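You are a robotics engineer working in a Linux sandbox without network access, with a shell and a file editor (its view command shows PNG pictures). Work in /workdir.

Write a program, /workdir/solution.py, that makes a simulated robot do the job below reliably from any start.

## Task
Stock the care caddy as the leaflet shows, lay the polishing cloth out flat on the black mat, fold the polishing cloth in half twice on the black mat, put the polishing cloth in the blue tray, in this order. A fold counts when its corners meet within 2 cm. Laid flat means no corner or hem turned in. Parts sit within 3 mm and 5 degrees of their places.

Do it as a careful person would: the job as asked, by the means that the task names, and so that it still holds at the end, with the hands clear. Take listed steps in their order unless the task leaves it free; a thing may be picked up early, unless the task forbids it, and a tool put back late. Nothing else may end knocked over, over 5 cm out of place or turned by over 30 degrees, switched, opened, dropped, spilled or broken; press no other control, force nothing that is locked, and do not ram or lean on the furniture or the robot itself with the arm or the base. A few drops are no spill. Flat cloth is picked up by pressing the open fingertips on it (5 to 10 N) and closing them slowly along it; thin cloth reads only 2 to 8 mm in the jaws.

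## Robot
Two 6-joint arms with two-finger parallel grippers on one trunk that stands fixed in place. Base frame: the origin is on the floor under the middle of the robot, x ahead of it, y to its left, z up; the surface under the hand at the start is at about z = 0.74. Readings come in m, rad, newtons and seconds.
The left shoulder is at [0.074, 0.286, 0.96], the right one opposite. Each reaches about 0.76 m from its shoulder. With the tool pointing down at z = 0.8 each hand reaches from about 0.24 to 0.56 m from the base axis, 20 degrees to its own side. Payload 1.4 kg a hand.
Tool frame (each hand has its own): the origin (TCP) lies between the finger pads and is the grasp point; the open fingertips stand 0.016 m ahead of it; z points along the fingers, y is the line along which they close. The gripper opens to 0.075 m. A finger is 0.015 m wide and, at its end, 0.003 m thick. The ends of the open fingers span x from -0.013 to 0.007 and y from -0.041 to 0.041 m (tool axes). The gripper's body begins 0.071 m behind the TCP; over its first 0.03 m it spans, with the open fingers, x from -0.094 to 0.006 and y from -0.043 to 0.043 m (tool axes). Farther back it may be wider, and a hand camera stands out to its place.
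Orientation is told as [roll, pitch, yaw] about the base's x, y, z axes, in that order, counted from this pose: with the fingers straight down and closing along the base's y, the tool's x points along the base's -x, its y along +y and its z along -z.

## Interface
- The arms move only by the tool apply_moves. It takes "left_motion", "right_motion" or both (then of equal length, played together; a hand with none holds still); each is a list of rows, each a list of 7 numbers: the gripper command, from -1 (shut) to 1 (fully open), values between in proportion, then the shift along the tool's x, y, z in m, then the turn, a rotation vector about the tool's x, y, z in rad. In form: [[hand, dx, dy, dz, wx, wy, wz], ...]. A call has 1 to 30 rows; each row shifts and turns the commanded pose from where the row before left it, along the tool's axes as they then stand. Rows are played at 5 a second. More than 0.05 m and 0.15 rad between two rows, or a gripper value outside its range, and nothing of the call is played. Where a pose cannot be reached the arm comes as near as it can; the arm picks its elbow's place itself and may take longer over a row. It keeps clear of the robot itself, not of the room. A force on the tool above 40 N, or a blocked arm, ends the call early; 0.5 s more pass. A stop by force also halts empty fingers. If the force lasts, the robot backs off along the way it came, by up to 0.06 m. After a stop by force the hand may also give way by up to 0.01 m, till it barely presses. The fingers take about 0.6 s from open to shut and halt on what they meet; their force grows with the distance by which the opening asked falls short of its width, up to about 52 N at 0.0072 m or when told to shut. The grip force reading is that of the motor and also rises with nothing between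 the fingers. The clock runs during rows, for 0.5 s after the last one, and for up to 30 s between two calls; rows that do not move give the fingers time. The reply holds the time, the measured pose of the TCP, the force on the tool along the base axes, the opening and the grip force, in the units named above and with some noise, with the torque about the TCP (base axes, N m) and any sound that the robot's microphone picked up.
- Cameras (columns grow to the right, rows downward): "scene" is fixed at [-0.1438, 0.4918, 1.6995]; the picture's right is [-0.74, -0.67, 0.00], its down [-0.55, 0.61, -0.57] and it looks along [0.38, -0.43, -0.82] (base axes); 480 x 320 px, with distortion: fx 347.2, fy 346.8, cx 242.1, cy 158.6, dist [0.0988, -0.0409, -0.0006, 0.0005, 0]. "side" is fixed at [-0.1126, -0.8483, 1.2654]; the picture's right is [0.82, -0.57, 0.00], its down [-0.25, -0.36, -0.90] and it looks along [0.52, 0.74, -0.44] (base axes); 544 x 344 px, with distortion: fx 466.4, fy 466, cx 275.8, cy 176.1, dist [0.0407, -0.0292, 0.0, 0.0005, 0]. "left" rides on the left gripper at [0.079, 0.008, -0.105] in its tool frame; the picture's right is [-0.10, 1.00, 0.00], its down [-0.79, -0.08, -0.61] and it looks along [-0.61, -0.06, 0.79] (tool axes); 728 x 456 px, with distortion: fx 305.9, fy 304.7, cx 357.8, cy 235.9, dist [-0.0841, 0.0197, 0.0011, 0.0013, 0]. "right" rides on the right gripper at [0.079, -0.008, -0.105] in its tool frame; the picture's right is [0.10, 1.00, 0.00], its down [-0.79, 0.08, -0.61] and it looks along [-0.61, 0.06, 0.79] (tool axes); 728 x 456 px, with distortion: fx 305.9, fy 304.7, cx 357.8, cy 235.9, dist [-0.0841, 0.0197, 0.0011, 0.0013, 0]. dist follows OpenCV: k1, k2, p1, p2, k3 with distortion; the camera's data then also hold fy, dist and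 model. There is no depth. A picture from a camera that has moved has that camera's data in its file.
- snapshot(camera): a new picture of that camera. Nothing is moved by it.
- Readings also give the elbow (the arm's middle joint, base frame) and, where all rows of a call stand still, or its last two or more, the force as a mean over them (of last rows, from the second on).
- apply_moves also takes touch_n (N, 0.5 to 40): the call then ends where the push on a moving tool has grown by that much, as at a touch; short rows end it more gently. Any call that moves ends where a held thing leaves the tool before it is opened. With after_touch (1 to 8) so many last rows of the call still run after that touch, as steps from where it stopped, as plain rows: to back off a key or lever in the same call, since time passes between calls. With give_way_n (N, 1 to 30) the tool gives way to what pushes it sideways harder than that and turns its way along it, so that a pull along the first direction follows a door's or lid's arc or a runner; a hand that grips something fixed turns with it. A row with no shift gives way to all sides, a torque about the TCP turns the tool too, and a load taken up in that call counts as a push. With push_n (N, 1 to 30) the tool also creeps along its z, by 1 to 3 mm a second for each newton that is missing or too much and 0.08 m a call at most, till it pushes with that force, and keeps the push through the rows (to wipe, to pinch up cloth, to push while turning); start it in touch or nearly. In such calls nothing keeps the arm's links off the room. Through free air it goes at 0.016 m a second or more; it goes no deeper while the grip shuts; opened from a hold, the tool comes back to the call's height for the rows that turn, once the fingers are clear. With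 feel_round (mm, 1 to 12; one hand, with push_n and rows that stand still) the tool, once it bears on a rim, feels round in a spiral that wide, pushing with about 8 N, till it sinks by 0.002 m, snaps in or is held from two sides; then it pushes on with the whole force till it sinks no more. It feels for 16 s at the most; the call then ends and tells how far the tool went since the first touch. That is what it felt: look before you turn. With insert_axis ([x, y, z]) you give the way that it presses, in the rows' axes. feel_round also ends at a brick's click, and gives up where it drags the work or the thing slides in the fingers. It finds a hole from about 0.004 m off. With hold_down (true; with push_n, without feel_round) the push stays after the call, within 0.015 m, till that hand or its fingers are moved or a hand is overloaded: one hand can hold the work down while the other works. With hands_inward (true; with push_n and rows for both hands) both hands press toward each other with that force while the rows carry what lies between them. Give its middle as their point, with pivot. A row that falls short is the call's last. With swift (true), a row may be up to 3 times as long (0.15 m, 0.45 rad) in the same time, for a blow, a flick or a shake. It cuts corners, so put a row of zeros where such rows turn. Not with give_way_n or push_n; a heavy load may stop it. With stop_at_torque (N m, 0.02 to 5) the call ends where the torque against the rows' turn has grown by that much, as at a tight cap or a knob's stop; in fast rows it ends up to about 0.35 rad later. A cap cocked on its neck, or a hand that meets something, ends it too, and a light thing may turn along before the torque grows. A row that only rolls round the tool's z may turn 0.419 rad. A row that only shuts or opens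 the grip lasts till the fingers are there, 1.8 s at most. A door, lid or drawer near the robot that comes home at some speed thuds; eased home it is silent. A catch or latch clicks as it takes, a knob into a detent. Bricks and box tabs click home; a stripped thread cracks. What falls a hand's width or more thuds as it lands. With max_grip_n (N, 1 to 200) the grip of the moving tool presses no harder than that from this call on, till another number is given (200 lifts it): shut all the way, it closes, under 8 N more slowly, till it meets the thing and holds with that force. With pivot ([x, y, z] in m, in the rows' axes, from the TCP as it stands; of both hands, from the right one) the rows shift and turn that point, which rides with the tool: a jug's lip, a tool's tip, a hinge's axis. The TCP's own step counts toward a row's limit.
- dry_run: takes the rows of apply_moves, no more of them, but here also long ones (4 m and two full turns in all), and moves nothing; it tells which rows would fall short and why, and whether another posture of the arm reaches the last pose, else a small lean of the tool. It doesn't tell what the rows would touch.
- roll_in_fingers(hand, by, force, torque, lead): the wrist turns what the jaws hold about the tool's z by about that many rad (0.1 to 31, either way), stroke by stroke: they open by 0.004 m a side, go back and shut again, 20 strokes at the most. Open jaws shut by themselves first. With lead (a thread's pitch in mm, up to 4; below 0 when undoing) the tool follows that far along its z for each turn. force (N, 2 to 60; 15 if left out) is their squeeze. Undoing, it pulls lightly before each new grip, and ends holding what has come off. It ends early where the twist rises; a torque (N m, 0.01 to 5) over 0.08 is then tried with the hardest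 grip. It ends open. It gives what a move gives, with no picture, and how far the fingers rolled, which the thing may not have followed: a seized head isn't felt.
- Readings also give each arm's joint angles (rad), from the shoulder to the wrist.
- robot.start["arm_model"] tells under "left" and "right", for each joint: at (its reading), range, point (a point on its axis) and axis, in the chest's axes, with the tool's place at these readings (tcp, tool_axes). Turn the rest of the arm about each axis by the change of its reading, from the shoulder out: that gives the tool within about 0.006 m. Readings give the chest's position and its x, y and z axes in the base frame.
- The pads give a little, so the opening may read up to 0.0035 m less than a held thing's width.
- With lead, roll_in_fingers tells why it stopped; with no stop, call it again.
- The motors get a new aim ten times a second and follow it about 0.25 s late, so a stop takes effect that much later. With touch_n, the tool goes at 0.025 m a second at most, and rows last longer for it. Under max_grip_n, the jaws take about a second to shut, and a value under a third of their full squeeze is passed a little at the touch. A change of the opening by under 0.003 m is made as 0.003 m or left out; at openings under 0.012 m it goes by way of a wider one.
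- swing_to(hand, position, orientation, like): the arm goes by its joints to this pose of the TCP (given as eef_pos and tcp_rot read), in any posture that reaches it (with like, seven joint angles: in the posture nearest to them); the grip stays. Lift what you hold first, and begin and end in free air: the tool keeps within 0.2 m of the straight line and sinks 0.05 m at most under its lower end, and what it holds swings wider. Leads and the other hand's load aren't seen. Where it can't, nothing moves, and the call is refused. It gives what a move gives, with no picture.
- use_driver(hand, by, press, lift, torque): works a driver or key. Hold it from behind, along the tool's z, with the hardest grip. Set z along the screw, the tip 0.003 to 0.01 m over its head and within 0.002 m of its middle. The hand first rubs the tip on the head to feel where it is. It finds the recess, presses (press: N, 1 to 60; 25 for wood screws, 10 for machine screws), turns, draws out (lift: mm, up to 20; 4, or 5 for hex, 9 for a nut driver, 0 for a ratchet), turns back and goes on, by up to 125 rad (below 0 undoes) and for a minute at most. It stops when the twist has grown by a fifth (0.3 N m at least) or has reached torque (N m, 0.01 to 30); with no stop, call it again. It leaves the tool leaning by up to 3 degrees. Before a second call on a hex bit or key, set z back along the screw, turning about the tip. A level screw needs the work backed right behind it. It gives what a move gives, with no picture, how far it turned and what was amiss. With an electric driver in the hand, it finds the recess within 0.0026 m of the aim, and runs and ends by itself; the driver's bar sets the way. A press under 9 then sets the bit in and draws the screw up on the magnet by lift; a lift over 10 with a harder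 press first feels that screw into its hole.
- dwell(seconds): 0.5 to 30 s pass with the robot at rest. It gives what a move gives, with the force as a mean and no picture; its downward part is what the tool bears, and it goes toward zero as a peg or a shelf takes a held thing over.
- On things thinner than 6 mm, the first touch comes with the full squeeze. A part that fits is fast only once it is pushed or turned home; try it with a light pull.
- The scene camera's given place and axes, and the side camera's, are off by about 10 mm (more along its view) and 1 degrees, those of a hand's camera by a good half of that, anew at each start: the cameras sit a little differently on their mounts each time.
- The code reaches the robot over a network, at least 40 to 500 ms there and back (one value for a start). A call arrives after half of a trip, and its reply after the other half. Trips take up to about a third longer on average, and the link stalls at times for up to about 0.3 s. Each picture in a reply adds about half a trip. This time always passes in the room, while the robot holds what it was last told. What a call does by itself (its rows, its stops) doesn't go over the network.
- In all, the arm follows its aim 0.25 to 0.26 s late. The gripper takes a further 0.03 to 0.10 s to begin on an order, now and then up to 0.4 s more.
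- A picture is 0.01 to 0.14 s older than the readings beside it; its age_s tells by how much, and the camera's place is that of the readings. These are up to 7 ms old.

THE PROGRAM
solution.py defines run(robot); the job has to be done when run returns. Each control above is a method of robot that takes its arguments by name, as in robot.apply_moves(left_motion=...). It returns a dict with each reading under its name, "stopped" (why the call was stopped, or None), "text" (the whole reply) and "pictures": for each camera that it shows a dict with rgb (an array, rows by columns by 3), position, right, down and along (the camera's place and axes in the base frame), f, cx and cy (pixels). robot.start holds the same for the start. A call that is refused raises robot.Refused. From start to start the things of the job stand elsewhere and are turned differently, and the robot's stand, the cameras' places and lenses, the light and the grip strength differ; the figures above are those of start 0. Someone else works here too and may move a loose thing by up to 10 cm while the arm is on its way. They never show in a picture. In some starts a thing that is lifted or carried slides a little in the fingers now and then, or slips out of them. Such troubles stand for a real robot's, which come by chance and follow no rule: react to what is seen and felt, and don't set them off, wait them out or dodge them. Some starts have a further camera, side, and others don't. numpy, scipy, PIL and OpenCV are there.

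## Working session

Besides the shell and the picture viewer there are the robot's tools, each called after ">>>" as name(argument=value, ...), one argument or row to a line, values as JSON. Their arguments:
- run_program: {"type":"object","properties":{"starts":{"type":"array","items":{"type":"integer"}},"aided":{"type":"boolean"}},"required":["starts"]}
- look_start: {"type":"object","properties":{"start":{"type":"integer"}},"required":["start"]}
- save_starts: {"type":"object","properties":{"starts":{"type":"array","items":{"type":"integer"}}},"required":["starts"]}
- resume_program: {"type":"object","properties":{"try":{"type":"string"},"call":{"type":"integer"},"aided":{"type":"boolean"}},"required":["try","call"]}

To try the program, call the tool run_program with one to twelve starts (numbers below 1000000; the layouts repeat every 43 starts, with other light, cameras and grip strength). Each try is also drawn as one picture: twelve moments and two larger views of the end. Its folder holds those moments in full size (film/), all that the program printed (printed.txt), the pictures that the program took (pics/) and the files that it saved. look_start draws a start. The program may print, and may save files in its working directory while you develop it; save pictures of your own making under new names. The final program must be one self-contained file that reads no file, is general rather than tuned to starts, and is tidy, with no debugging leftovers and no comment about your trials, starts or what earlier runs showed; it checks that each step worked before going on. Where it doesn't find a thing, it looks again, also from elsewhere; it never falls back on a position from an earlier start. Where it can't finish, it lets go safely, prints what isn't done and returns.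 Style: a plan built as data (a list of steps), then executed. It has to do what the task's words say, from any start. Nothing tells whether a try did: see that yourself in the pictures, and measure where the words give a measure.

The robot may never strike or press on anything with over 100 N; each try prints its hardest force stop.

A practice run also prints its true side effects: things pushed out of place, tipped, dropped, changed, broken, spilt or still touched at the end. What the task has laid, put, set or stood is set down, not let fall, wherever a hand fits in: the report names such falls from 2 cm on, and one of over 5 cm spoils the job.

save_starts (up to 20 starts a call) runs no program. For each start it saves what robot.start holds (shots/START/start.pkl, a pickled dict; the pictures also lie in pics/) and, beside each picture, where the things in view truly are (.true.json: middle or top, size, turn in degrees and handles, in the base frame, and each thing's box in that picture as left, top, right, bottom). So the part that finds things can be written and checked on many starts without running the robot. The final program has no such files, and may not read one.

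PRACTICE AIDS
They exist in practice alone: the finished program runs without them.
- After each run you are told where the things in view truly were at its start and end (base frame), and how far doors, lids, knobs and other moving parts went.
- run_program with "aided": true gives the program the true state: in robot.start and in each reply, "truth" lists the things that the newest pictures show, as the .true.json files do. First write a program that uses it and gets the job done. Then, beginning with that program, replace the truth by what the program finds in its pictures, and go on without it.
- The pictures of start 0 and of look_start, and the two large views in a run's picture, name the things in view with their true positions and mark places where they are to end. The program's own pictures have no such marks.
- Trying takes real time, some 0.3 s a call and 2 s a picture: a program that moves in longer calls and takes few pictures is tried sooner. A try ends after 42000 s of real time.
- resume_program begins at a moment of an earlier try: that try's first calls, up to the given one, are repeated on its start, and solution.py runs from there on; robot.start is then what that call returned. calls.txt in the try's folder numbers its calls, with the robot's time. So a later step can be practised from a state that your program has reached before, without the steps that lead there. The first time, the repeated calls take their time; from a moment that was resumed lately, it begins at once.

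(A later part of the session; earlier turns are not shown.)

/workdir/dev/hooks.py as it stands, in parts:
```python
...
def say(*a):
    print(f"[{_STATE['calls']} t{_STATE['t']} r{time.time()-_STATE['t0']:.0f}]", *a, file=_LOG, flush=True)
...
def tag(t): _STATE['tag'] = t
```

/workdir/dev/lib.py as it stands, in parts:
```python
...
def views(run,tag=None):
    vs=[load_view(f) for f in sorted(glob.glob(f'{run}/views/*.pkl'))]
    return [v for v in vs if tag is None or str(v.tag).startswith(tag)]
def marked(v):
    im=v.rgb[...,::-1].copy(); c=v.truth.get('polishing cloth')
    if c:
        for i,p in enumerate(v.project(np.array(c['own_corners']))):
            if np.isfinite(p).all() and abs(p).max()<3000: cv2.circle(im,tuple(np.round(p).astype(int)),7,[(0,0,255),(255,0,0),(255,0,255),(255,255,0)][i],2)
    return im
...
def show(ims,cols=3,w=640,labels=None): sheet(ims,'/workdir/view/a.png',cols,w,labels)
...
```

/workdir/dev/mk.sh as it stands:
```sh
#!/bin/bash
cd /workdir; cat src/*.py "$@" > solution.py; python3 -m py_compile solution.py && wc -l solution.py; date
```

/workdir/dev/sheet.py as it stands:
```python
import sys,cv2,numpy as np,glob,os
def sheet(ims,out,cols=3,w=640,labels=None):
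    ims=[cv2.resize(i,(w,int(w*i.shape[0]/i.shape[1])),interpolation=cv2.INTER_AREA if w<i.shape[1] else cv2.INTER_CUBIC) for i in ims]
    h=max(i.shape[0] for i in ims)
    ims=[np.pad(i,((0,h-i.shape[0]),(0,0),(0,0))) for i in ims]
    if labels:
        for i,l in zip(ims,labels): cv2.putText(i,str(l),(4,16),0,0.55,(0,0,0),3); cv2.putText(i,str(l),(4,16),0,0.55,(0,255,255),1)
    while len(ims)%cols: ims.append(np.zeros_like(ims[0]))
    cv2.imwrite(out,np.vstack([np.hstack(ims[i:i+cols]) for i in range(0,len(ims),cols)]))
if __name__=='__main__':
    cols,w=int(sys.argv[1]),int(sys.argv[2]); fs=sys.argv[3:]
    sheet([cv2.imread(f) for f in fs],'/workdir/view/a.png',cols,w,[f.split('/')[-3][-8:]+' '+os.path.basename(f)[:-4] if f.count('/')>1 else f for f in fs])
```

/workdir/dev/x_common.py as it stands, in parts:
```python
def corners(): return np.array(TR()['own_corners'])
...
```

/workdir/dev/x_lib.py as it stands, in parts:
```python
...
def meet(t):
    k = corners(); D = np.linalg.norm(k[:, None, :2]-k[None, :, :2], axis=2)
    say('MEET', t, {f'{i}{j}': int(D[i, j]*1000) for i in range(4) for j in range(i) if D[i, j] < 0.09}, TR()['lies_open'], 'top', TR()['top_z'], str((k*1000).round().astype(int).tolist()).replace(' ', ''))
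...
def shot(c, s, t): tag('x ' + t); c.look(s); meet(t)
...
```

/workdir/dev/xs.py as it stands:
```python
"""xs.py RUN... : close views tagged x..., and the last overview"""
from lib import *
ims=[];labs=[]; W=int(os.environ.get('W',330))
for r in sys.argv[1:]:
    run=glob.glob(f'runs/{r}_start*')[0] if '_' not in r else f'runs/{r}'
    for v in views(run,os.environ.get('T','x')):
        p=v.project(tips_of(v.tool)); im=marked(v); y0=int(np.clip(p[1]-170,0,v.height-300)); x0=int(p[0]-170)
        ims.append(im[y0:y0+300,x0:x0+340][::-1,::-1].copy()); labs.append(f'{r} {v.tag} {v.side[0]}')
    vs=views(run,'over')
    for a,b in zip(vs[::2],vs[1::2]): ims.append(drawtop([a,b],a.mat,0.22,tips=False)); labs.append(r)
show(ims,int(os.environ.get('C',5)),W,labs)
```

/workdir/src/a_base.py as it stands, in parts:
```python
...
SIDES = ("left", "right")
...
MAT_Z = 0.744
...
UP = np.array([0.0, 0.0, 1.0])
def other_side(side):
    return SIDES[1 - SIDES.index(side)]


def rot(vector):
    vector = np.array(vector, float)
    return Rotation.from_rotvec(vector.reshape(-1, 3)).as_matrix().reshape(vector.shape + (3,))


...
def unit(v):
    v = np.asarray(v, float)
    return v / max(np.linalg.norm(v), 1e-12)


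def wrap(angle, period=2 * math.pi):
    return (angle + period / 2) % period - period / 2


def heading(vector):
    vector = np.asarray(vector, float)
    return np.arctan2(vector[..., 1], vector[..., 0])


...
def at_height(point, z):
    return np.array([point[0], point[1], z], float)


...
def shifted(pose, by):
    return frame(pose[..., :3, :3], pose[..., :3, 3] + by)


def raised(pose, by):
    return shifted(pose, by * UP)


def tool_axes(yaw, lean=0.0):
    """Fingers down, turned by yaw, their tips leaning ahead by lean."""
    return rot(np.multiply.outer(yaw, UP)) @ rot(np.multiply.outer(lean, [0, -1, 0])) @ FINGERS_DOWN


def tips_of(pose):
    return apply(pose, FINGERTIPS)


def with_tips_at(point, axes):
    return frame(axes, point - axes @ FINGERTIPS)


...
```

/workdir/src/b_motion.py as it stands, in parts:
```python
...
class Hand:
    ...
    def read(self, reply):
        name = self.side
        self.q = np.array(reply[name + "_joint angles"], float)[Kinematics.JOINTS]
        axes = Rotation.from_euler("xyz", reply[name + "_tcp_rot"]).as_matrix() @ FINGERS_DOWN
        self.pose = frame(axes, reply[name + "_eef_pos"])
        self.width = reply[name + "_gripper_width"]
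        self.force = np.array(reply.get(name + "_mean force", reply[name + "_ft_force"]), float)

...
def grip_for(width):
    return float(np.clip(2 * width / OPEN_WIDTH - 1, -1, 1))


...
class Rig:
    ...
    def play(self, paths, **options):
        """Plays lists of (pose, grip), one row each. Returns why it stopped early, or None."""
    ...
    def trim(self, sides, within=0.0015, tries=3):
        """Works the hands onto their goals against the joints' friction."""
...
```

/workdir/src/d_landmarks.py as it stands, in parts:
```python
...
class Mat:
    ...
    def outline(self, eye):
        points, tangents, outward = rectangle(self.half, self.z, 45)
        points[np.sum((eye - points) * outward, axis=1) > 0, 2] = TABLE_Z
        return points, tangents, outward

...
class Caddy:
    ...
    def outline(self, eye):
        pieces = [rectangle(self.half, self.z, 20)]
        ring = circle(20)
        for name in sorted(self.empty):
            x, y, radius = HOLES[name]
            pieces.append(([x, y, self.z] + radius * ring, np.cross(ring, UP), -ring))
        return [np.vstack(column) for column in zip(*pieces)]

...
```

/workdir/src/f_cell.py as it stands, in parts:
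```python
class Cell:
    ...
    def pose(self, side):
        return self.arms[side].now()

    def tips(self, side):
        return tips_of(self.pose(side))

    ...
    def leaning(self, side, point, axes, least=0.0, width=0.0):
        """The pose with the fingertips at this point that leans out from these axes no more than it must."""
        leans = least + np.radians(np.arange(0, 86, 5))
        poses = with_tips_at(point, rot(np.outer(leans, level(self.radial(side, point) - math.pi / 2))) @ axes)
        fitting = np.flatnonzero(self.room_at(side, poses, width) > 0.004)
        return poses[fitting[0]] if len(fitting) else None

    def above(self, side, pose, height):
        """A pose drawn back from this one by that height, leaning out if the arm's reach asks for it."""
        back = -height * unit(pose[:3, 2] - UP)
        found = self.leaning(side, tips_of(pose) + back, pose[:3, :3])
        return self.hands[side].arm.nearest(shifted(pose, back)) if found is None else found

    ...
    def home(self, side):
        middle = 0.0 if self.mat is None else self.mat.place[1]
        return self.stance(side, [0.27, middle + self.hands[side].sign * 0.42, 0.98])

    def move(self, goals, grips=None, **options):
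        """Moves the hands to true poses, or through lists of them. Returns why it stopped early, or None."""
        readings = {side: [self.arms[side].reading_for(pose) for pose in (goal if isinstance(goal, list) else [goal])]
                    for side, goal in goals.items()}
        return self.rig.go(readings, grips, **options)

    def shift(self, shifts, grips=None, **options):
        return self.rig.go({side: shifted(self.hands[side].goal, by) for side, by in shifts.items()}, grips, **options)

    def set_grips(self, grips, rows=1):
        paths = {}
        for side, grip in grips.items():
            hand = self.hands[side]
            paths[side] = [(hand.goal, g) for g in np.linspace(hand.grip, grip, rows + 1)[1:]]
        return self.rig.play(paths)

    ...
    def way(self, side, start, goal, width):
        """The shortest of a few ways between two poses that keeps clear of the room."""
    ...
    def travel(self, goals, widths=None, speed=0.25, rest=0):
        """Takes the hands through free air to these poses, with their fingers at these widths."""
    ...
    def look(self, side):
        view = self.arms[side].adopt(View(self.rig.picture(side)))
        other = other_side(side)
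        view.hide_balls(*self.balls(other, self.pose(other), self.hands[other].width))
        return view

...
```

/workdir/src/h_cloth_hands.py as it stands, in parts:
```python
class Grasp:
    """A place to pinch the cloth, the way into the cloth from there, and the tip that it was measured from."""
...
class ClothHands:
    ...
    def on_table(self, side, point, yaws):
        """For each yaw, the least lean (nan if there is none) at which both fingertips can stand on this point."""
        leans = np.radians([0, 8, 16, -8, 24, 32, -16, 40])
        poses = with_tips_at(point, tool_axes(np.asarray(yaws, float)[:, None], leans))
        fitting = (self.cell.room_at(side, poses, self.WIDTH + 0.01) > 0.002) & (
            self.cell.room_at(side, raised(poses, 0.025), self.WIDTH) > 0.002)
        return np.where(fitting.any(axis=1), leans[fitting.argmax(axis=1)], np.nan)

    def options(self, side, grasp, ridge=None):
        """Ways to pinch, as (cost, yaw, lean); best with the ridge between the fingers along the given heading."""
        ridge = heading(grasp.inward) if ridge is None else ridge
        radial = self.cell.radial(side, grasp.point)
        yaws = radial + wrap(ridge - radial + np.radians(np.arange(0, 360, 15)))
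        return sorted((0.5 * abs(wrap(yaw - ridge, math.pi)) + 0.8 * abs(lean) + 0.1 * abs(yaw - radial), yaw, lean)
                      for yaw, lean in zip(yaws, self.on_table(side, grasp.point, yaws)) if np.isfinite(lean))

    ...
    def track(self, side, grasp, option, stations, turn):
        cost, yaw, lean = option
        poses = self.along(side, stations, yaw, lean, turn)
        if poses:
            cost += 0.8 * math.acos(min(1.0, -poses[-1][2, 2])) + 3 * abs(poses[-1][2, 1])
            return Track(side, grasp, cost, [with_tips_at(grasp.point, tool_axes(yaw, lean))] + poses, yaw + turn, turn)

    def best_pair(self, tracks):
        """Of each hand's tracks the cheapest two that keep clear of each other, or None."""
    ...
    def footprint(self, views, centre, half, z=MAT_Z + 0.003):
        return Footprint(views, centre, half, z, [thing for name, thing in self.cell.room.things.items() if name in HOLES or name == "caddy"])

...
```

View /workdir/view/a.png

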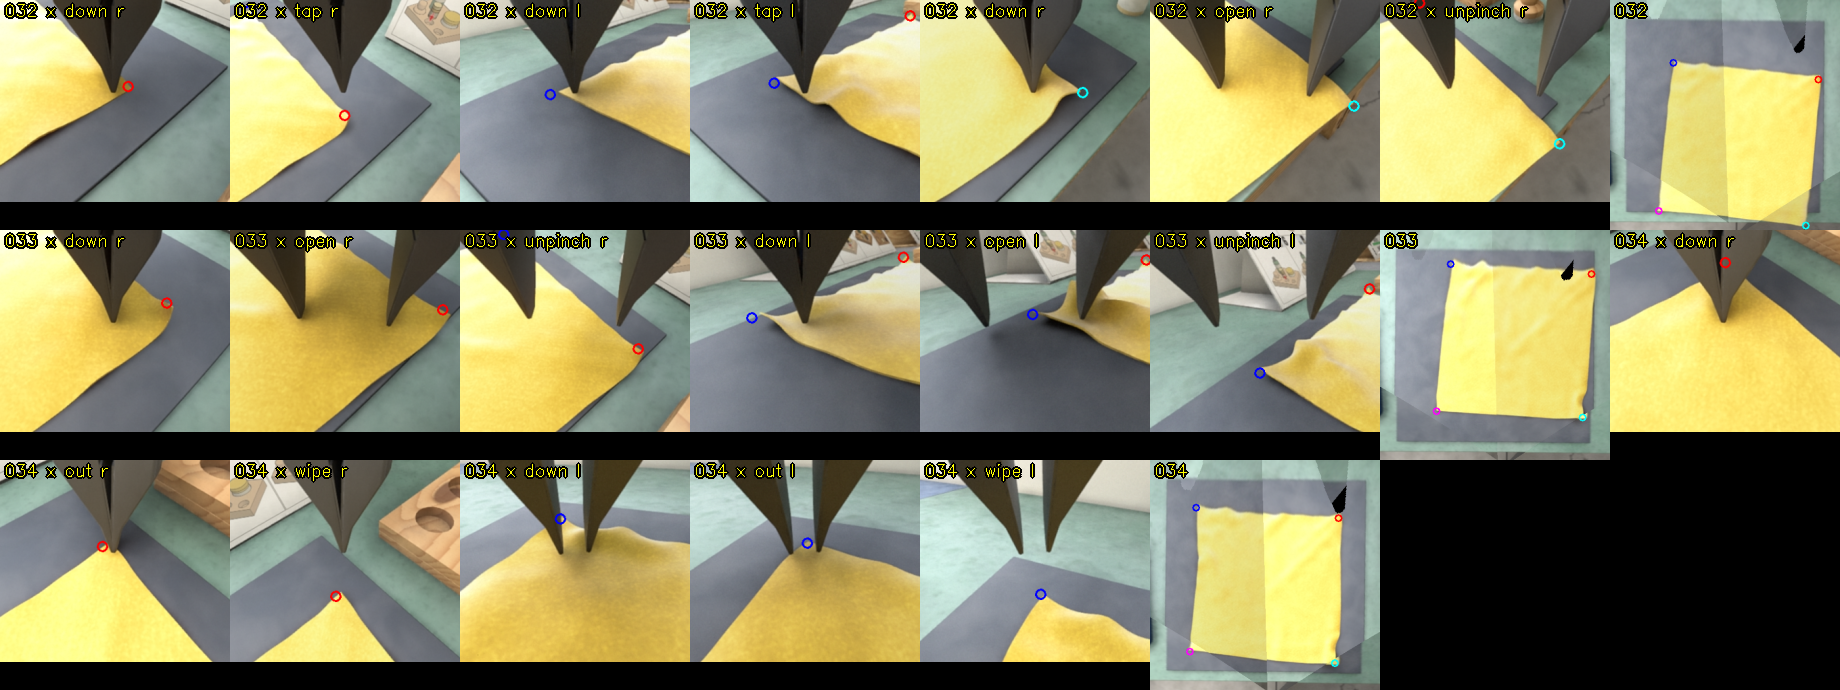

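```bash
cd /workdir; cat > dev/x_f.py <<'E'

def seen_corners(h, view, expected, within=0.03):
    f = h.footprint([view], np.mean(expected, axis=0), 0.22); out = []
    mid = f.middle
    for p, d in expected_dirs(expected, h.bulk):
        near = f.outline[np.linalg.norm((f.outline - p)[:, :2], axis=1) < within + 0.02]
        out.append(near[np.argmax(near @ d)] if len(near) else p)
    return np.array(out)
def expected_dirs(points, bulk):
    return [(p, unit((p - bulk)*[1, 1, 0])) for p in points]
def settle(c, poses, force):
    c.move({s: [raised(p, 0.018), raised(p, 0.008)] for s, p in poses.items()}, speed=0.12, rest=1); c.rig.trim(list(poses))
    c.move({s: p for s, p in poses.items()}, speed=0.12, rest=2)
    deeper = {s: np.clip((force - c.hands[s].force[2]) / 450, -0.012, 0.012) for s in poses}
    c.shift({s: -deeper[s]*UP for s in poses}, rest=1)
def close(c, sides, W, rows=5):
    grips = [grip_for(w) for w in np.linspace(W, 0.006, rows)] + [-1.0]
    for _ in range(2):
        if not c.rig.play({s: [(c.hands[s].goal, g) for g in grips if g <= c.hands[s].grip] for s in sides}): break
def legs(c, s, pts, along):
    d = (pts - c.tips(s)) @ along; return (d*1000).round().astype(int).tolist(), int(1000*d.sum())
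def fold1(c, h, near, way=-1, W=0.045, force=7, inset=0.012, taut=0.008, wipe=0.025):
    o = near[np.argsort(-near[:, 1])]; ends = {'left': o[:2], 'right': o[2:]}; h.bulk = near.mean(0); way = way*X
    ends = {s: p[np.argsort(p[:, 0])] for s, p in ends.items()}; k = corners()
    ids = {s: [int(np.argmin(np.linalg.norm(k-p, axis=1))) for p in ends[s]] for s in SIDES}
    across = unit(ends['left'].mean(0) - ends['right'].mean(0)); ridge = heading(across); along = np.cross(across, UP)
    points = {s: ends[s].mean(0) - c.hands[s].sign*inset*across for s in SIDES}; mid = np.mean(list(points.values()), axis=0)
    end = at_height(h.middle, 0); end[0] = max(h.middle[0] - 0.10, 0.27) if way[0] < 0 else max(h.middle[0] + 0.0, 0.42); tracks = {}
    for s, p in points.items():
        turn = wrap(math.pi/2 - ridge, math.pi); off = rot(turn*UP) @ (p - mid) * (1 + taut/0.256)
        st = [(at_height(p, MAT_Z + z), 0.0) for z in (0.07, 0.13, 0.185)] + [(at_height(end - back*way, MAT_Z + z) + off, 1.0) for back, z in PROFILE]
        g = Grasp(at_height(p, MAT_Z), -way)
        tracks[s] = [h.track(s, g, (cost + 3*abs(wrap(yaw-ridge, math.pi)) + 2*(math.sin(yaw)*c.hands[s].sign > 0), yaw, lean), st, turn) for cost, yaw, lean in h.options(s, g, ridge)]
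    best = h.best_pair(tracks); say('double', [(round(t.cost, 2), round(math.degrees(t.yaw))) for t in best], ids)
    poses = {t.side: t.poses[0] for t in best}
    c.travel({s: c.above(s, p, 0.11) for s, p in poses.items()}, dict.fromkeys(SIDES, W), rest=1); tag('y hover')
    for s in SIDES:
        pts = seen_corners(h, c.look(s), ends[s]); say(s, 'hover seen', legs(c, s, pts, along), 'true', legs(c, s, corners()[ids[s]], along), 'over', legs(c, s, ends[s], along))
        poses[s] = shifted(poses[s], along*((pts.mean(0) - points[s]) @ along)); ends[s] = pts
    settle(c, poses, force); tag('y down')
    for s in SIDES:
        pts = seen_corners(h, c.look(s), ends[s]); say(s, 'down seen', legs(c, s, pts, along), 'true', legs(c, s, corners()[ids[s]], along), 'hover', legs(c, s, ends[s], along), c.hands[s].force, 'roll', round(c.pose(s)[2, 1], 3))
    close(c, SIDES, W); tag('x shut')
    for s in SIDES:
        pts = seen_corners(h, c.look(s), ends[s] + np.outer([1, -1], W/2*along)); say(s, 'shut seen', legs(c, s, pts, along), 'true', legs(c, s, corners()[ids[s]], along), c.hands[s].width)
    c.move({t.side: [shifted(p, poses[t.side][:3, 3] - t.poses[0][:3, 3]) for p in t.poses[1:4]] + t.poses[4:5] for t in best}, speed=0.13); meet('top')
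    c.move({t.side: t.poses[5:] for t in best}, speed=0.13); meet('held')
    release(c, SIDES, way, wipe); meet('free')
def release(c, sides, way, wipe, W=0.045):
    c.rig.play({s: [(shifted(c.hands[s].goal, share*W/2*way), grip_for(share*W)) for share in (0.25, 0.5, 0.75, 1, 1)] for s in sides})
    c.shift({s: wipe*way + 0.006*UP for s in sides}, speed=0.06); c.move({s: c.above(s, c.pose(s), 0.06) for s in sides}, persist=True)
PROFILE = [(0.21, 0.185), (0.205, 0.135), (0.19, 0.115), (0.13, 0.105), (0.07, 0.06), (0.03, 0.025), (0.008, 0.012), (0, 0.004)]
VAR = dict(N=lambda *a: fold1(*a, way=-1), F=lambda *a: fold1(*a, way=1), F3=lambda *a: fold1(*a, way=1, W=0.032))
E
echo "012_start8 81 35 F" > dev/resume.txt; dev/mk.sh dev/hooks.py dev/x_common.py dev/x_lib.py dev/x_f.py
```

```text
1516 solution.py
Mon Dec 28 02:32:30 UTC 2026
```

>>> resume_program(
  try="runs/012_start8",
  call=81,
  aided=true,
)

```text
start 8: the program ran to its end; ended at 170 s after 22 calls; force stops 0; side effects: none; picture: runs/035_start8/film.png
truly, at the start (base frame, m): floor oil bottle middle [0.314, -0.403, 0.79], turned -117.0 degrees; beeswax jar middle [0.422, -0.539, 0.76], turned 117.0 degrees; felt buffer middle [0.393, -0.356, 0.764], turned 5.0 degrees; light stain pot middle [0.314, -0.329, 0.763], turned 89.0 degrees; dark stain pot middle [0.355, -0.461, 0.763], turned -173.0 degrees; polishing cloth middle [0.61, 0.236, 0.764], its own corners [[0.577, 0.231, 0.741], [0.613, 0.154, 0.741], [0.541, 0.197, 0.779], [0.698, 0.308, 0.741]], 18% lying open; black mat top [0.453, -0.07, 0.744], turned -90.0 degrees; tray top [0.41, 0.253, 0.744], turned -87.0 degrees; care caddy middle [0.523, -0.395, 0.753], turned -90.0 degrees; blue tray middle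 [0.41, 0.253, 0.75], turned -87.0 degrees
truly, at the end (base frame, m): floor oil bottle middle [0.314, -0.403, 0.79], turned -117.0 degrees; beeswax jar middle [0.422, -0.539, 0.76], turned 117.0 degrees; felt buffer middle [0.393, -0.356, 0.764], turned 5.0 degrees; light stain pot middle [0.314, -0.329, 0.763], turned 89.0 degrees; dark stain pot middle [0.355, -0.461, 0.763], turned -173.0 degrees; polishing cloth middle [0.401, -0.072, 0.747], its own corners [[0.335, -0.217, 0.745], [0.339, 0.07, 0.745], [0.335, 0.072, 0.75], [0.333, -0.21, 0.754]], 53% lying open; black mat top [0.453, -0.07, 0.744], turned -90.0 degrees; tray top [0.41, 0.253, 0.744], turned -87.0 degrees; blue tray middle [0.41, 0.253, 0.75], turned -87.0 degrees; care caddy middle [0.523, -0.395, 0.753], turned -90.0 degrees
```

```bash
cd /workdir; cat > dev/lg.sh <<'E'
#!/bin/bash
for r in "$@"; do echo "== $r"; grep -v "OVER" /workdir/runs/${r}_start*/log.txt | cut -d']' -f2- | cut -c1-${N:-170}; done; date
E
chmod +x dev/lg.sh; dev/lg.sh 035; cat > dev/t.py <<'E'
from lib import *
vs=views('runs/035_start8')[2:]
show([marked(v)[::-1,::-1].copy() for v in vs],4,460,[str(v.tag) for v in vs])
E
./py dev/t.py
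```

```text
== 035
 variant F
    box 0.289 0.287 fill 0.954 [0.005 0.005 0.009 0.002]
 double [(np.float64(0.1), -90), (np.float64(0.13), 90)] {'left': [2, 1], 'right': [3, 0]}
 left hover seen ([-153, 137], -15) true ([-154, 131], -22) over ([-147, 135], -12)
 right hover seen ([-145, 138], -6) true ([-141, 130], -10) over ([-141, 140], 0)
 left down seen ([-150, 147], -3) true ([-148, 137], -10) hover ([-147, 143], -3) [-0.3 -1.2  4.7] roll 0.008
 right down seen ([-146, 149], 2) true ([-139, 132], -7) hover ([-144, 140], -3) [-0.6 -0.7  5.1] roll -0.001
 left shut seen ([-127, 134], 7) true ([-125, 124], 0) 0.0021
 right shut seen ([-131, 132], 0) true ([-125, 118], -6) 0.0021
 MEET top {'21': 21, '30': 22} 0.09 top 0.939 [[255,-215,799],[244,58,793],[225,67,793],[233,-214,799]]
 MEET held {'21': 8, '30': 5} 0.5 top 0.764 [[331,-216,745],[333,70,745],[325,72,748],[328,-211,754]]
 MEET free {'21': 4, '30': 7} 0.53 top 0.756 [[335,-217,745],[339,70,745],[335,72,750],[333,-210,754]]
    box 0.291 0.148 fill 0.983 [0.006 0.006 0.002 0.003]
 MEET end {'21': 4, '30': 7} 0.53 top 0.756 [[335,-217,745],[339,70,745],[335,72,750],[333,-210,754]]
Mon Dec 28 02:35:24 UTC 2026
```

View /workdir/view/a.png

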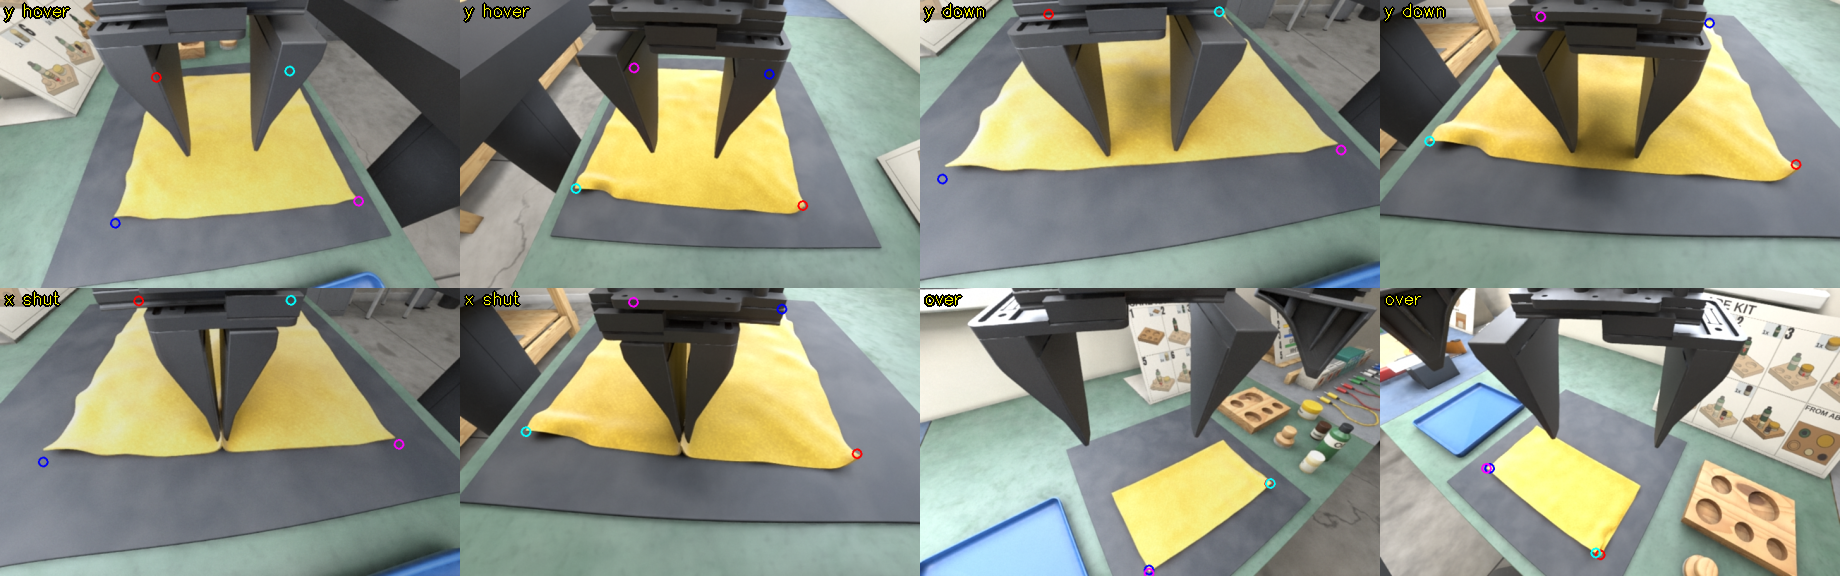

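```bash
cd /workdir; ls runs/035_start8/ck; python3 - <<'E'
s=open('dev/x_f.py').read()
s=s[:s.index('VAR =')]+'''
def strip_ends(f, p, e, along):
    """extent of the strip along its length, near its fold edge and near its open edge"""
    o = f.outline - p; u, v = o @ along, o @ e; out = []
    for side in (-1, 1):
        part = side*u > 0.06; q = o[part]
        out.append([q[np.argmax(q @ (side*along + k*e))] + p for k in (-1, 1)])
    return np.array(out)
def fold2(c, h, near, s1=0.012, W1=0.075, lift=0.04, s2=0.065, W2=0.075, f2=6, tilt=0.0, wipe=0.025, sg=1):
    o = near[np.argsort(-near[:, 0])]; fold, free = o[:2].mean(0), o[2:].mean(0); along = unit(o[0]-o[1] if o[0, 1] > o[1, 1] else o[1]-o[0]); e = np.cross(UP, along); yaw = heading(-e)
    s = 'right' if h.middle[1] < 0.03 else 'left'; O = other_side(s); c.travel({O: c.home(O)})
    def measure(t, p):
        tag(t); E = strip_ends(h.footprint([c.look(s)], p, 0.22), p, e, along); d = (E - c.tips(s)); k = corners() - c.tips(s)
        say(t, 'seen along', (d @ along*1000).round().tolist(), 'across', (d @ e*1000).round().tolist(), 'true', (k @ along*1000).round(), (k @ e*1000).round(), c.hands[s].width); return E
    p = at_height(fold + s1*e, MAT_Z); pose = with_tips_at(p, tool_axes(yaw, h.on_table(s, p, [yaw])[0]))
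    c.travel({s: c.above(s, pose, 0.11)}, {s: W1}, rest=1); E = measure('y hover', p)
    pose = shifted(pose, along*((E.mean((0, 1)) - p) @ along)); settle(c, {s: pose}, 7); close(c, [s], W1, 8); measure('x shut', p)
    if lift:
        c.move({s: raised(pose, lift)}, speed=0.1, persist=True); c.move({s: raised(pose, lift/2)})
    c.set_grips({s: grip_for(0.04)}, 3)
    p = at_height(tips_of(pose) + (s2-s1)*e, MAT_Z); pose = with_tips_at(p, tool_axes(yaw, h.on_table(s, p, [yaw])[0]))
    c.move({s: c.above(s, c.pose(s), 0.08)}); c.move({s: c.above(s, pose, 0.11)}, {s: grip_for(W2)}, rest=1); E = measure('x ridge', p)
    pose = shifted(pose, along*((E.mean((0, 1)) - p) @ along)); settle(c, {s: pose}, f2); measure('y down', p); close(c, [s], W2, 7); measure('x again', p)
    p = tips_of(pose); way = sg*Y; end = at_height([p[0], h.middle[1] + sg*0.085], 0); turn = -yaw; leg = 0.75
    prof = [(0.17, 0.15), (0.165, 0.105), (0.15, 0.09), (0.105, 0.08), (0.06, 0.048), (0.03, 0.025), (0.008, 0.014), (0, 0.008)]
    poses = [c.leaning(s, at_height(p, MAT_Z + z), tool_axes(yaw)) for z in (0.06, 0.11, 0.15)]
    poses += [c.leaning(s, at_height(end - back*way, MAT_Z + z + 0.02*tilt), rot(tilt*min(1, i/5)*np.cross(UP, way)) @ tool_axes(0.0)) for i, (back, z) in enumerate(prof)]
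    c.move({s: poses[:4]}, speed=0.13); shot(c, s, 'top'); c.move({s: poses[4:]}, speed=0.13); shot(c, s, 'held')
    release(c, [s], way, wipe); shot(c, s, 'free')
VAR = dict(N=lambda *a: fold1(*a, way=-1), F=lambda *a: fold1(*a, way=1), A=fold2, B=lambda *a: fold2(*a, W2=0.05, f2=3), C=lambda *a: fold2(*a, lift=0, W2=0.06, f2=4, s2=0.055, wipe=0.05))
'''
open('dev/x_f.py','w').write(s)
E
echo "035_start8 $(ls runs/035_start8/ck | grep -v start | cut -d. -f1) 36 A B C" > dev/resume.txt; cp runs/012_start8/ck/start.pkl runs/035_start8/ck/; cat dev/resume.txt; dev/mk.sh dev/hooks.py dev/x_common.py dev/x_lib.py dev/x_f.py
```

```text
103.pkl
start.pkl
035_start8 103 36 A B C
1545 solution.py
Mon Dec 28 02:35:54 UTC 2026
```

>>> resume_program(
  try="runs/035_start8",
  call=103,
  aided=true,
)

```text
start 8: the program ran to its end; ended at 215 s after 36 calls; force stops 0; side effects: none; picture: runs/036_start8/film.png
truly, at the start (base frame, m): floor oil bottle middle [0.314, -0.403, 0.79], turned -117.0 degrees; beeswax jar middle [0.422, -0.539, 0.76], turned 117.0 degrees; felt buffer middle [0.393, -0.356, 0.764], turned 5.0 degrees; light stain pot middle [0.314, -0.329, 0.763], turned 89.0 degrees; dark stain pot middle [0.355, -0.461, 0.763], turned -173.0 degrees; polishing cloth middle [0.61, 0.236, 0.764], its own corners [[0.577, 0.231, 0.741], [0.613, 0.154, 0.741], [0.541, 0.197, 0.779], [0.698, 0.308, 0.741]], 18% lying open; black mat top [0.453, -0.07, 0.744], turned -90.0 degrees; tray top [0.41, 0.253, 0.744], turned -87.0 degrees; care caddy middle [0.523, -0.395, 0.753], turned -90.0 degrees; blue tray middle [0.41, 0.253, 0.75], turned -87.0 degrees
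truly, at the end (base frame, m): floor oil bottle middle [0.314, -0.403, 0.79], turned -117.0 degrees; beeswax jar middle [0.422, -0.539, 0.76], turned 117.0 degrees; felt buffer middle [0.393, -0.356, 0.764], turned 5.0 degrees; light stain pot middle [0.314, -0.329, 0.763], turned 89.0 degrees; dark stain pot middle [0.355, -0.461, 0.763], turned -173.0 degrees; polishing cloth middle [0.409, -0.01, 0.749], its own corners [[0.359, -0.092, 0.745], [0.347, -0.075, 0.751], [0.342, -0.068, 0.745], [0.357, -0.089, 0.756]], 27% lying open; black mat top [0.453, -0.07, 0.744], turned -90.0 degrees; tray top [0.41, 0.253, 0.744], turned -87.0 degrees; blue tray middle [0.41, 0.253, 0.75], turned -87.0 degrees; care caddy middle [0.523, -0.395, 0.753], turned -90.0 degrees
```

>>> resume_program(
  try="runs/035_start8",
  call=103,
  aided=true,
)

```text
start 8: the program ran to its end; ended at 214 s after 36 calls; force stops 0; side effects: none; picture: runs/037_start8/film.png
truly, at the start (base frame, m): floor oil bottle middle [0.314, -0.403, 0.79], turned -117.0 degrees; beeswax jar middle [0.422, -0.539, 0.76], turned 117.0 degrees; felt buffer middle [0.393, -0.356, 0.764], turned 5.0 degrees; light stain pot middle [0.314, -0.329, 0.763], turned 89.0 degrees; dark stain pot middle [0.355, -0.461, 0.763], turned -173.0 degrees; polishing cloth middle [0.61, 0.236, 0.764], its own corners [[0.577, 0.231, 0.741], [0.613, 0.154, 0.741], [0.541, 0.197, 0.779], [0.698, 0.308, 0.741]], 18% lying open; black mat top [0.453, -0.07, 0.744], turned -90.0 degrees; tray top [0.41, 0.253, 0.744], turned -87.0 degrees; care caddy middle [0.523, -0.395, 0.753], turned -90.0 degrees; blue tray middle [0.41, 0.253, 0.75], turned -87.0 degrees
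truly, at the end (base frame, m): floor oil bottle middle [0.314, -0.403, 0.79], turned -117.0 degrees; beeswax jar middle [0.422, -0.539, 0.76], turned 117.0 degrees; felt buffer middle [0.393, -0.356, 0.764], turned 5.0 degrees; light stain pot middle [0.314, -0.329, 0.763], turned 89.0 degrees; dark stain pot middle [0.355, -0.461, 0.763], turned -173.0 degrees; polishing cloth middle [0.411, -0.018, 0.749], its own corners [[0.36, -0.096, 0.746], [0.361, -0.094, 0.745], [0.35, -0.084, 0.745], [0.358, -0.096, 0.757]], 26% lying open; black mat top [0.453, -0.07, 0.744], turned -90.0 degrees; tray top [0.41, 0.253, 0.744], turned -87.0 degrees; blue tray middle [0.41, 0.253, 0.75], turned -87.0 degrees; care caddy middle [0.523, -0.395, 0.753], turned -90.0 degrees
```

>>> resume_program(
  try="runs/035_start8",
  call=103,
  aided=true,
)

```text
start 8: the program ran to its end; ended at 221 s after 34 calls; force stops 0; side effects: none; picture: runs/038_start8/film.png
truly, at the start (base frame, m): floor oil bottle middle [0.314, -0.403, 0.79], turned -117.0 degrees; beeswax jar middle [0.422, -0.539, 0.76], turned 117.0 degrees; felt buffer middle [0.393, -0.356, 0.764], turned 5.0 degrees; light stain pot middle [0.314, -0.329, 0.763], turned 89.0 degrees; dark stain pot middle [0.355, -0.461, 0.763], turned -173.0 degrees; polishing cloth middle [0.61, 0.236, 0.764], its own corners [[0.577, 0.231, 0.741], [0.613, 0.154, 0.741], [0.541, 0.197, 0.779], [0.698, 0.308, 0.741]], 18% lying open; black mat top [0.453, -0.07, 0.744], turned -90.0 degrees; tray top [0.41, 0.253, 0.744], turned -87.0 degrees; care caddy middle [0.523, -0.395, 0.753], turned -90.0 degrees; blue tray middle [0.41, 0.253, 0.75], turned -87.0 degrees
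truly, at the end (base frame, m): floor oil bottle middle [0.314, -0.403, 0.79], turned -117.0 degrees; beeswax jar middle [0.422, -0.539, 0.76], turned 117.0 degrees; felt buffer middle [0.393, -0.356, 0.764], turned 5.0 degrees; light stain pot middle [0.314, -0.329, 0.763], turned 89.0 degrees; dark stain pot middle [0.355, -0.461, 0.763], turned -173.0 degrees; polishing cloth middle [0.409, -0.028, 0.751], its own corners [[0.365, -0.086, 0.748], [0.367, -0.107, 0.745], [0.348, -0.07, 0.745], [0.35, -0.101, 0.755]], 25% lying open; black mat top [0.453, -0.07, 0.744], turned -90.0 degrees; tray top [0.41, 0.253, 0.744], turned -87.0 degrees; blue tray middle [0.41, 0.253, 0.75], turned -87.0 degrees; care caddy middle [0.523, -0.395, 0.753], turned -90.0 degrees
```

```bash
cd /workdir; N=190 dev/lg.sh 036 037 038; C=7 W=260 ./py dev/xs.py 036 037 038
```

```text
== 036
 variant A
    box 0.291 0.148 fill 0.983 [0.006 0.006 0.003 0.003]
 y hover seen along [[-147.0, -145.0], [149.0, 145.0]] across [[-11.0, 74.0], [-10.0, 104.0]] true [-147.  140.  142. -140.] [128. 131. 135. 130.] 0.075
 x shut seen along [[-105.0, -133.0], [117.0, 123.0]] across [[-35.0, 73.0], [-38.0, 83.0]] true [-143.  135.  137. -137.] [ 99. 107. 110. 102.] 0.0028
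 x ridge seen along [[-96.0, -133.0], [110.0, 137.0]] across [[-90.0, 44.0], [-79.0, 52.0]] true [-135.  131.  134. -129.] [43. 53. 56. 46.] 0.0747
 y down seen along [[-104.0, -138.0], [116.0, 137.0]] across [[-71.0, 43.0], [-55.0, 52.0]] true [-139.  127.  130. -132.] [44. 53. 56. 47.] 0.0745
 x again seen along [[-82.0, -103.0], [90.0, 104.0]] across [[-98.0, 43.0], [-88.0, 50.0]] true [-107.   96.   98.  -98.] [42. 51. 54. 45.] 0.003
 MEET top {'10': 12, '20': 20, '21': 18, '30': 21, '31': 25, '32': 41} 0.09 top 0.939 [[367,-153,777],[355,-151,793],[361,-133,790],[366,-174,787]]
 MEET held {'10': 21, '20': 29, '21': 8, '30': 2, '31': 19, '32': 27} 0.2 top 0.81 [[360,-90,745],[347,-73,751],[343,-66,745],[360,-88,757]]
 MEET free {'10': 20, '20': 29, '21': 8, '30': 3, '31': 17, '32': 25} 0.27 top 0.768 [[359,-92,745],[347,-75,751],[342,-68,745],[357,-89,756]]
    box 0.150 0.153 fill 0.913 [0.005 0.014 0.01  0.008]
 MEET end {'10': 20, '20': 29, '21': 8, '30': 3, '31': 17, '32': 25} 0.27 top 0.768 [[359,-92,745],[347,-75,751],[342,-68,745],[357,-89,756]]
== 037
 variant B
    box 0.291 0.148 fill 0.983 [0.006 0.005 0.003 0.004]
 y hover seen along [[-147.0, -145.0], [149.0, 147.0]] across [[-10.0, 74.0], [-11.0, 103.0]] true [-146.  141.  143. -139.] [129. 132. 136. 131.] 0.075
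 x shut seen along [[-105.0, -132.0], [117.0, 120.0]] across [[-34.0, 74.0], [-38.0, 86.0]] true [-140.  137.  140. -134.] [101. 108. 111. 104.] 0.0028
 x ridge seen along [[-98.0, -136.0], [105.0, 138.0]] across [[-89.0, 45.0], [-92.0, 50.0]] true [-137.  132.  134. -131.] [45. 52. 54. 48.] 0.0497
 y down seen along [[-100.0, -141.0], [112.0, 139.0]] across [[-90.0, 45.0], [-71.0, 50.0]] true [-139.  129.  131. -134.] [46. 53. 55. 49.] 0.0497
 x again seen along [[-87.0, -116.0], [97.0, 121.0]] across [[-82.0, 49.0], [-92.0, 57.0]] true [-115.  112.  113. -108.] [45. 58. 62. 54.] 0.0032
 MEET top {'10': 6, '20': 24, '21': 18, '30': 28, '31': 34, '32': 52} 0.08 top 0.935 [[362,-142,774],[361,-136,774],[359,-118,776],[360,-170,776]]
 MEET held {'10': 1, '20': 15, '21': 14, '30': 4, '31': 5, '32': 17} 0.21 top 0.804 [[361,-95,746],[361,-94,745],[350,-84,745],[359,-99,757]]
 MEET free {'10': 2, '20': 15, '21': 14, '30': 2, '31': 3, '32': 14} 0.26 top 0.764 [[360,-96,746],[361,-94,745],[350,-84,745],[358,-96,757]]
    box 0.147 0.144 fill 0.966 [0.004 0.01  0.005 0.003]
 MEET end {'10': 2, '20': 15, '21': 14, '30': 2, '31': 3, '32': 14} 0.26 top 0.764 [[360,-96,746],[361,-94,745],[350,-84,745],[358,-96,757]]
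== 038
 variant C
    box 0.291 0.148 fill 0.983 [0.006 0.005 0.003 0.004]
 y hover seen along [[-147.0, -145.0], [149.0, 145.0]] across [[-11.0, 74.0], [-10.0, 104.0]] true [-147.  140.  142. -140.] [129. 132. 136. 131.] 0.075
 x shut seen along [[-106.0, -133.0], [117.0, 118.0]] across [[-35.0, 74.0], [-40.0, 89.0]] true [-139.  138.  139. -133.] [102. 108. 111. 105.] 0.0025
 x ridge seen along [[-124.0, -140.0], [137.0, 148.0]] across [[-70.0, 70.0], [-70.0, 76.0]] true [-144.  141.  143. -136.] [67. 77. 80. 71.] 0.0605
 y down seen along [[-129.0, -134.0], [136.0, 128.0]] across [[-68.0, 73.0], [-71.0, 78.0]] true [-150.  136.  137. -142.] [69. 79. 82. 74.] 0.0605
 x again seen along [[-101.0, -133.0], [114.0, 137.0]] across [[-75.0, 58.0], [-76.0, 70.0]] true [-134.  127.  127. -127.] [56. 71. 73. 61.] 0.0035
 MEET top {'10': 10, '20': 15, '21': 12, '30': 44, '31': 44, '32': 56} 0.09 top 0.915 [[358,-163,755],[367,-158,753],[360,-148,755],[386,-198,758]]
 MEET held {'10': 21, '20': 23, '21': 41, '30': 26, '31': 11, '32': 40} 0.22 top 0.784 [[365,-87,748],[366,-108,745],[348,-71,745],[355,-111,749]]
 MEET free {'10': 21, '20': 23, '21': 41, '30': 21, '31': 18, '32': 31} 0.25 top 0.764 [[365,-86,748],[367,-107,745],[348,-70,745],[350,-101,755]]
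    box 0.149 0.142 fill 0.945 [0.005 0.011 0.004 0.008]
 MEET end {'10': 21, '20': 23, '21': 41, '30': 21, '31': 18, '32': 31} 0.25 top 0.764 [[365,-86,748],[367,-107,745],[348,-70,745],[350,-101,755]]
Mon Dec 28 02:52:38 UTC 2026
```

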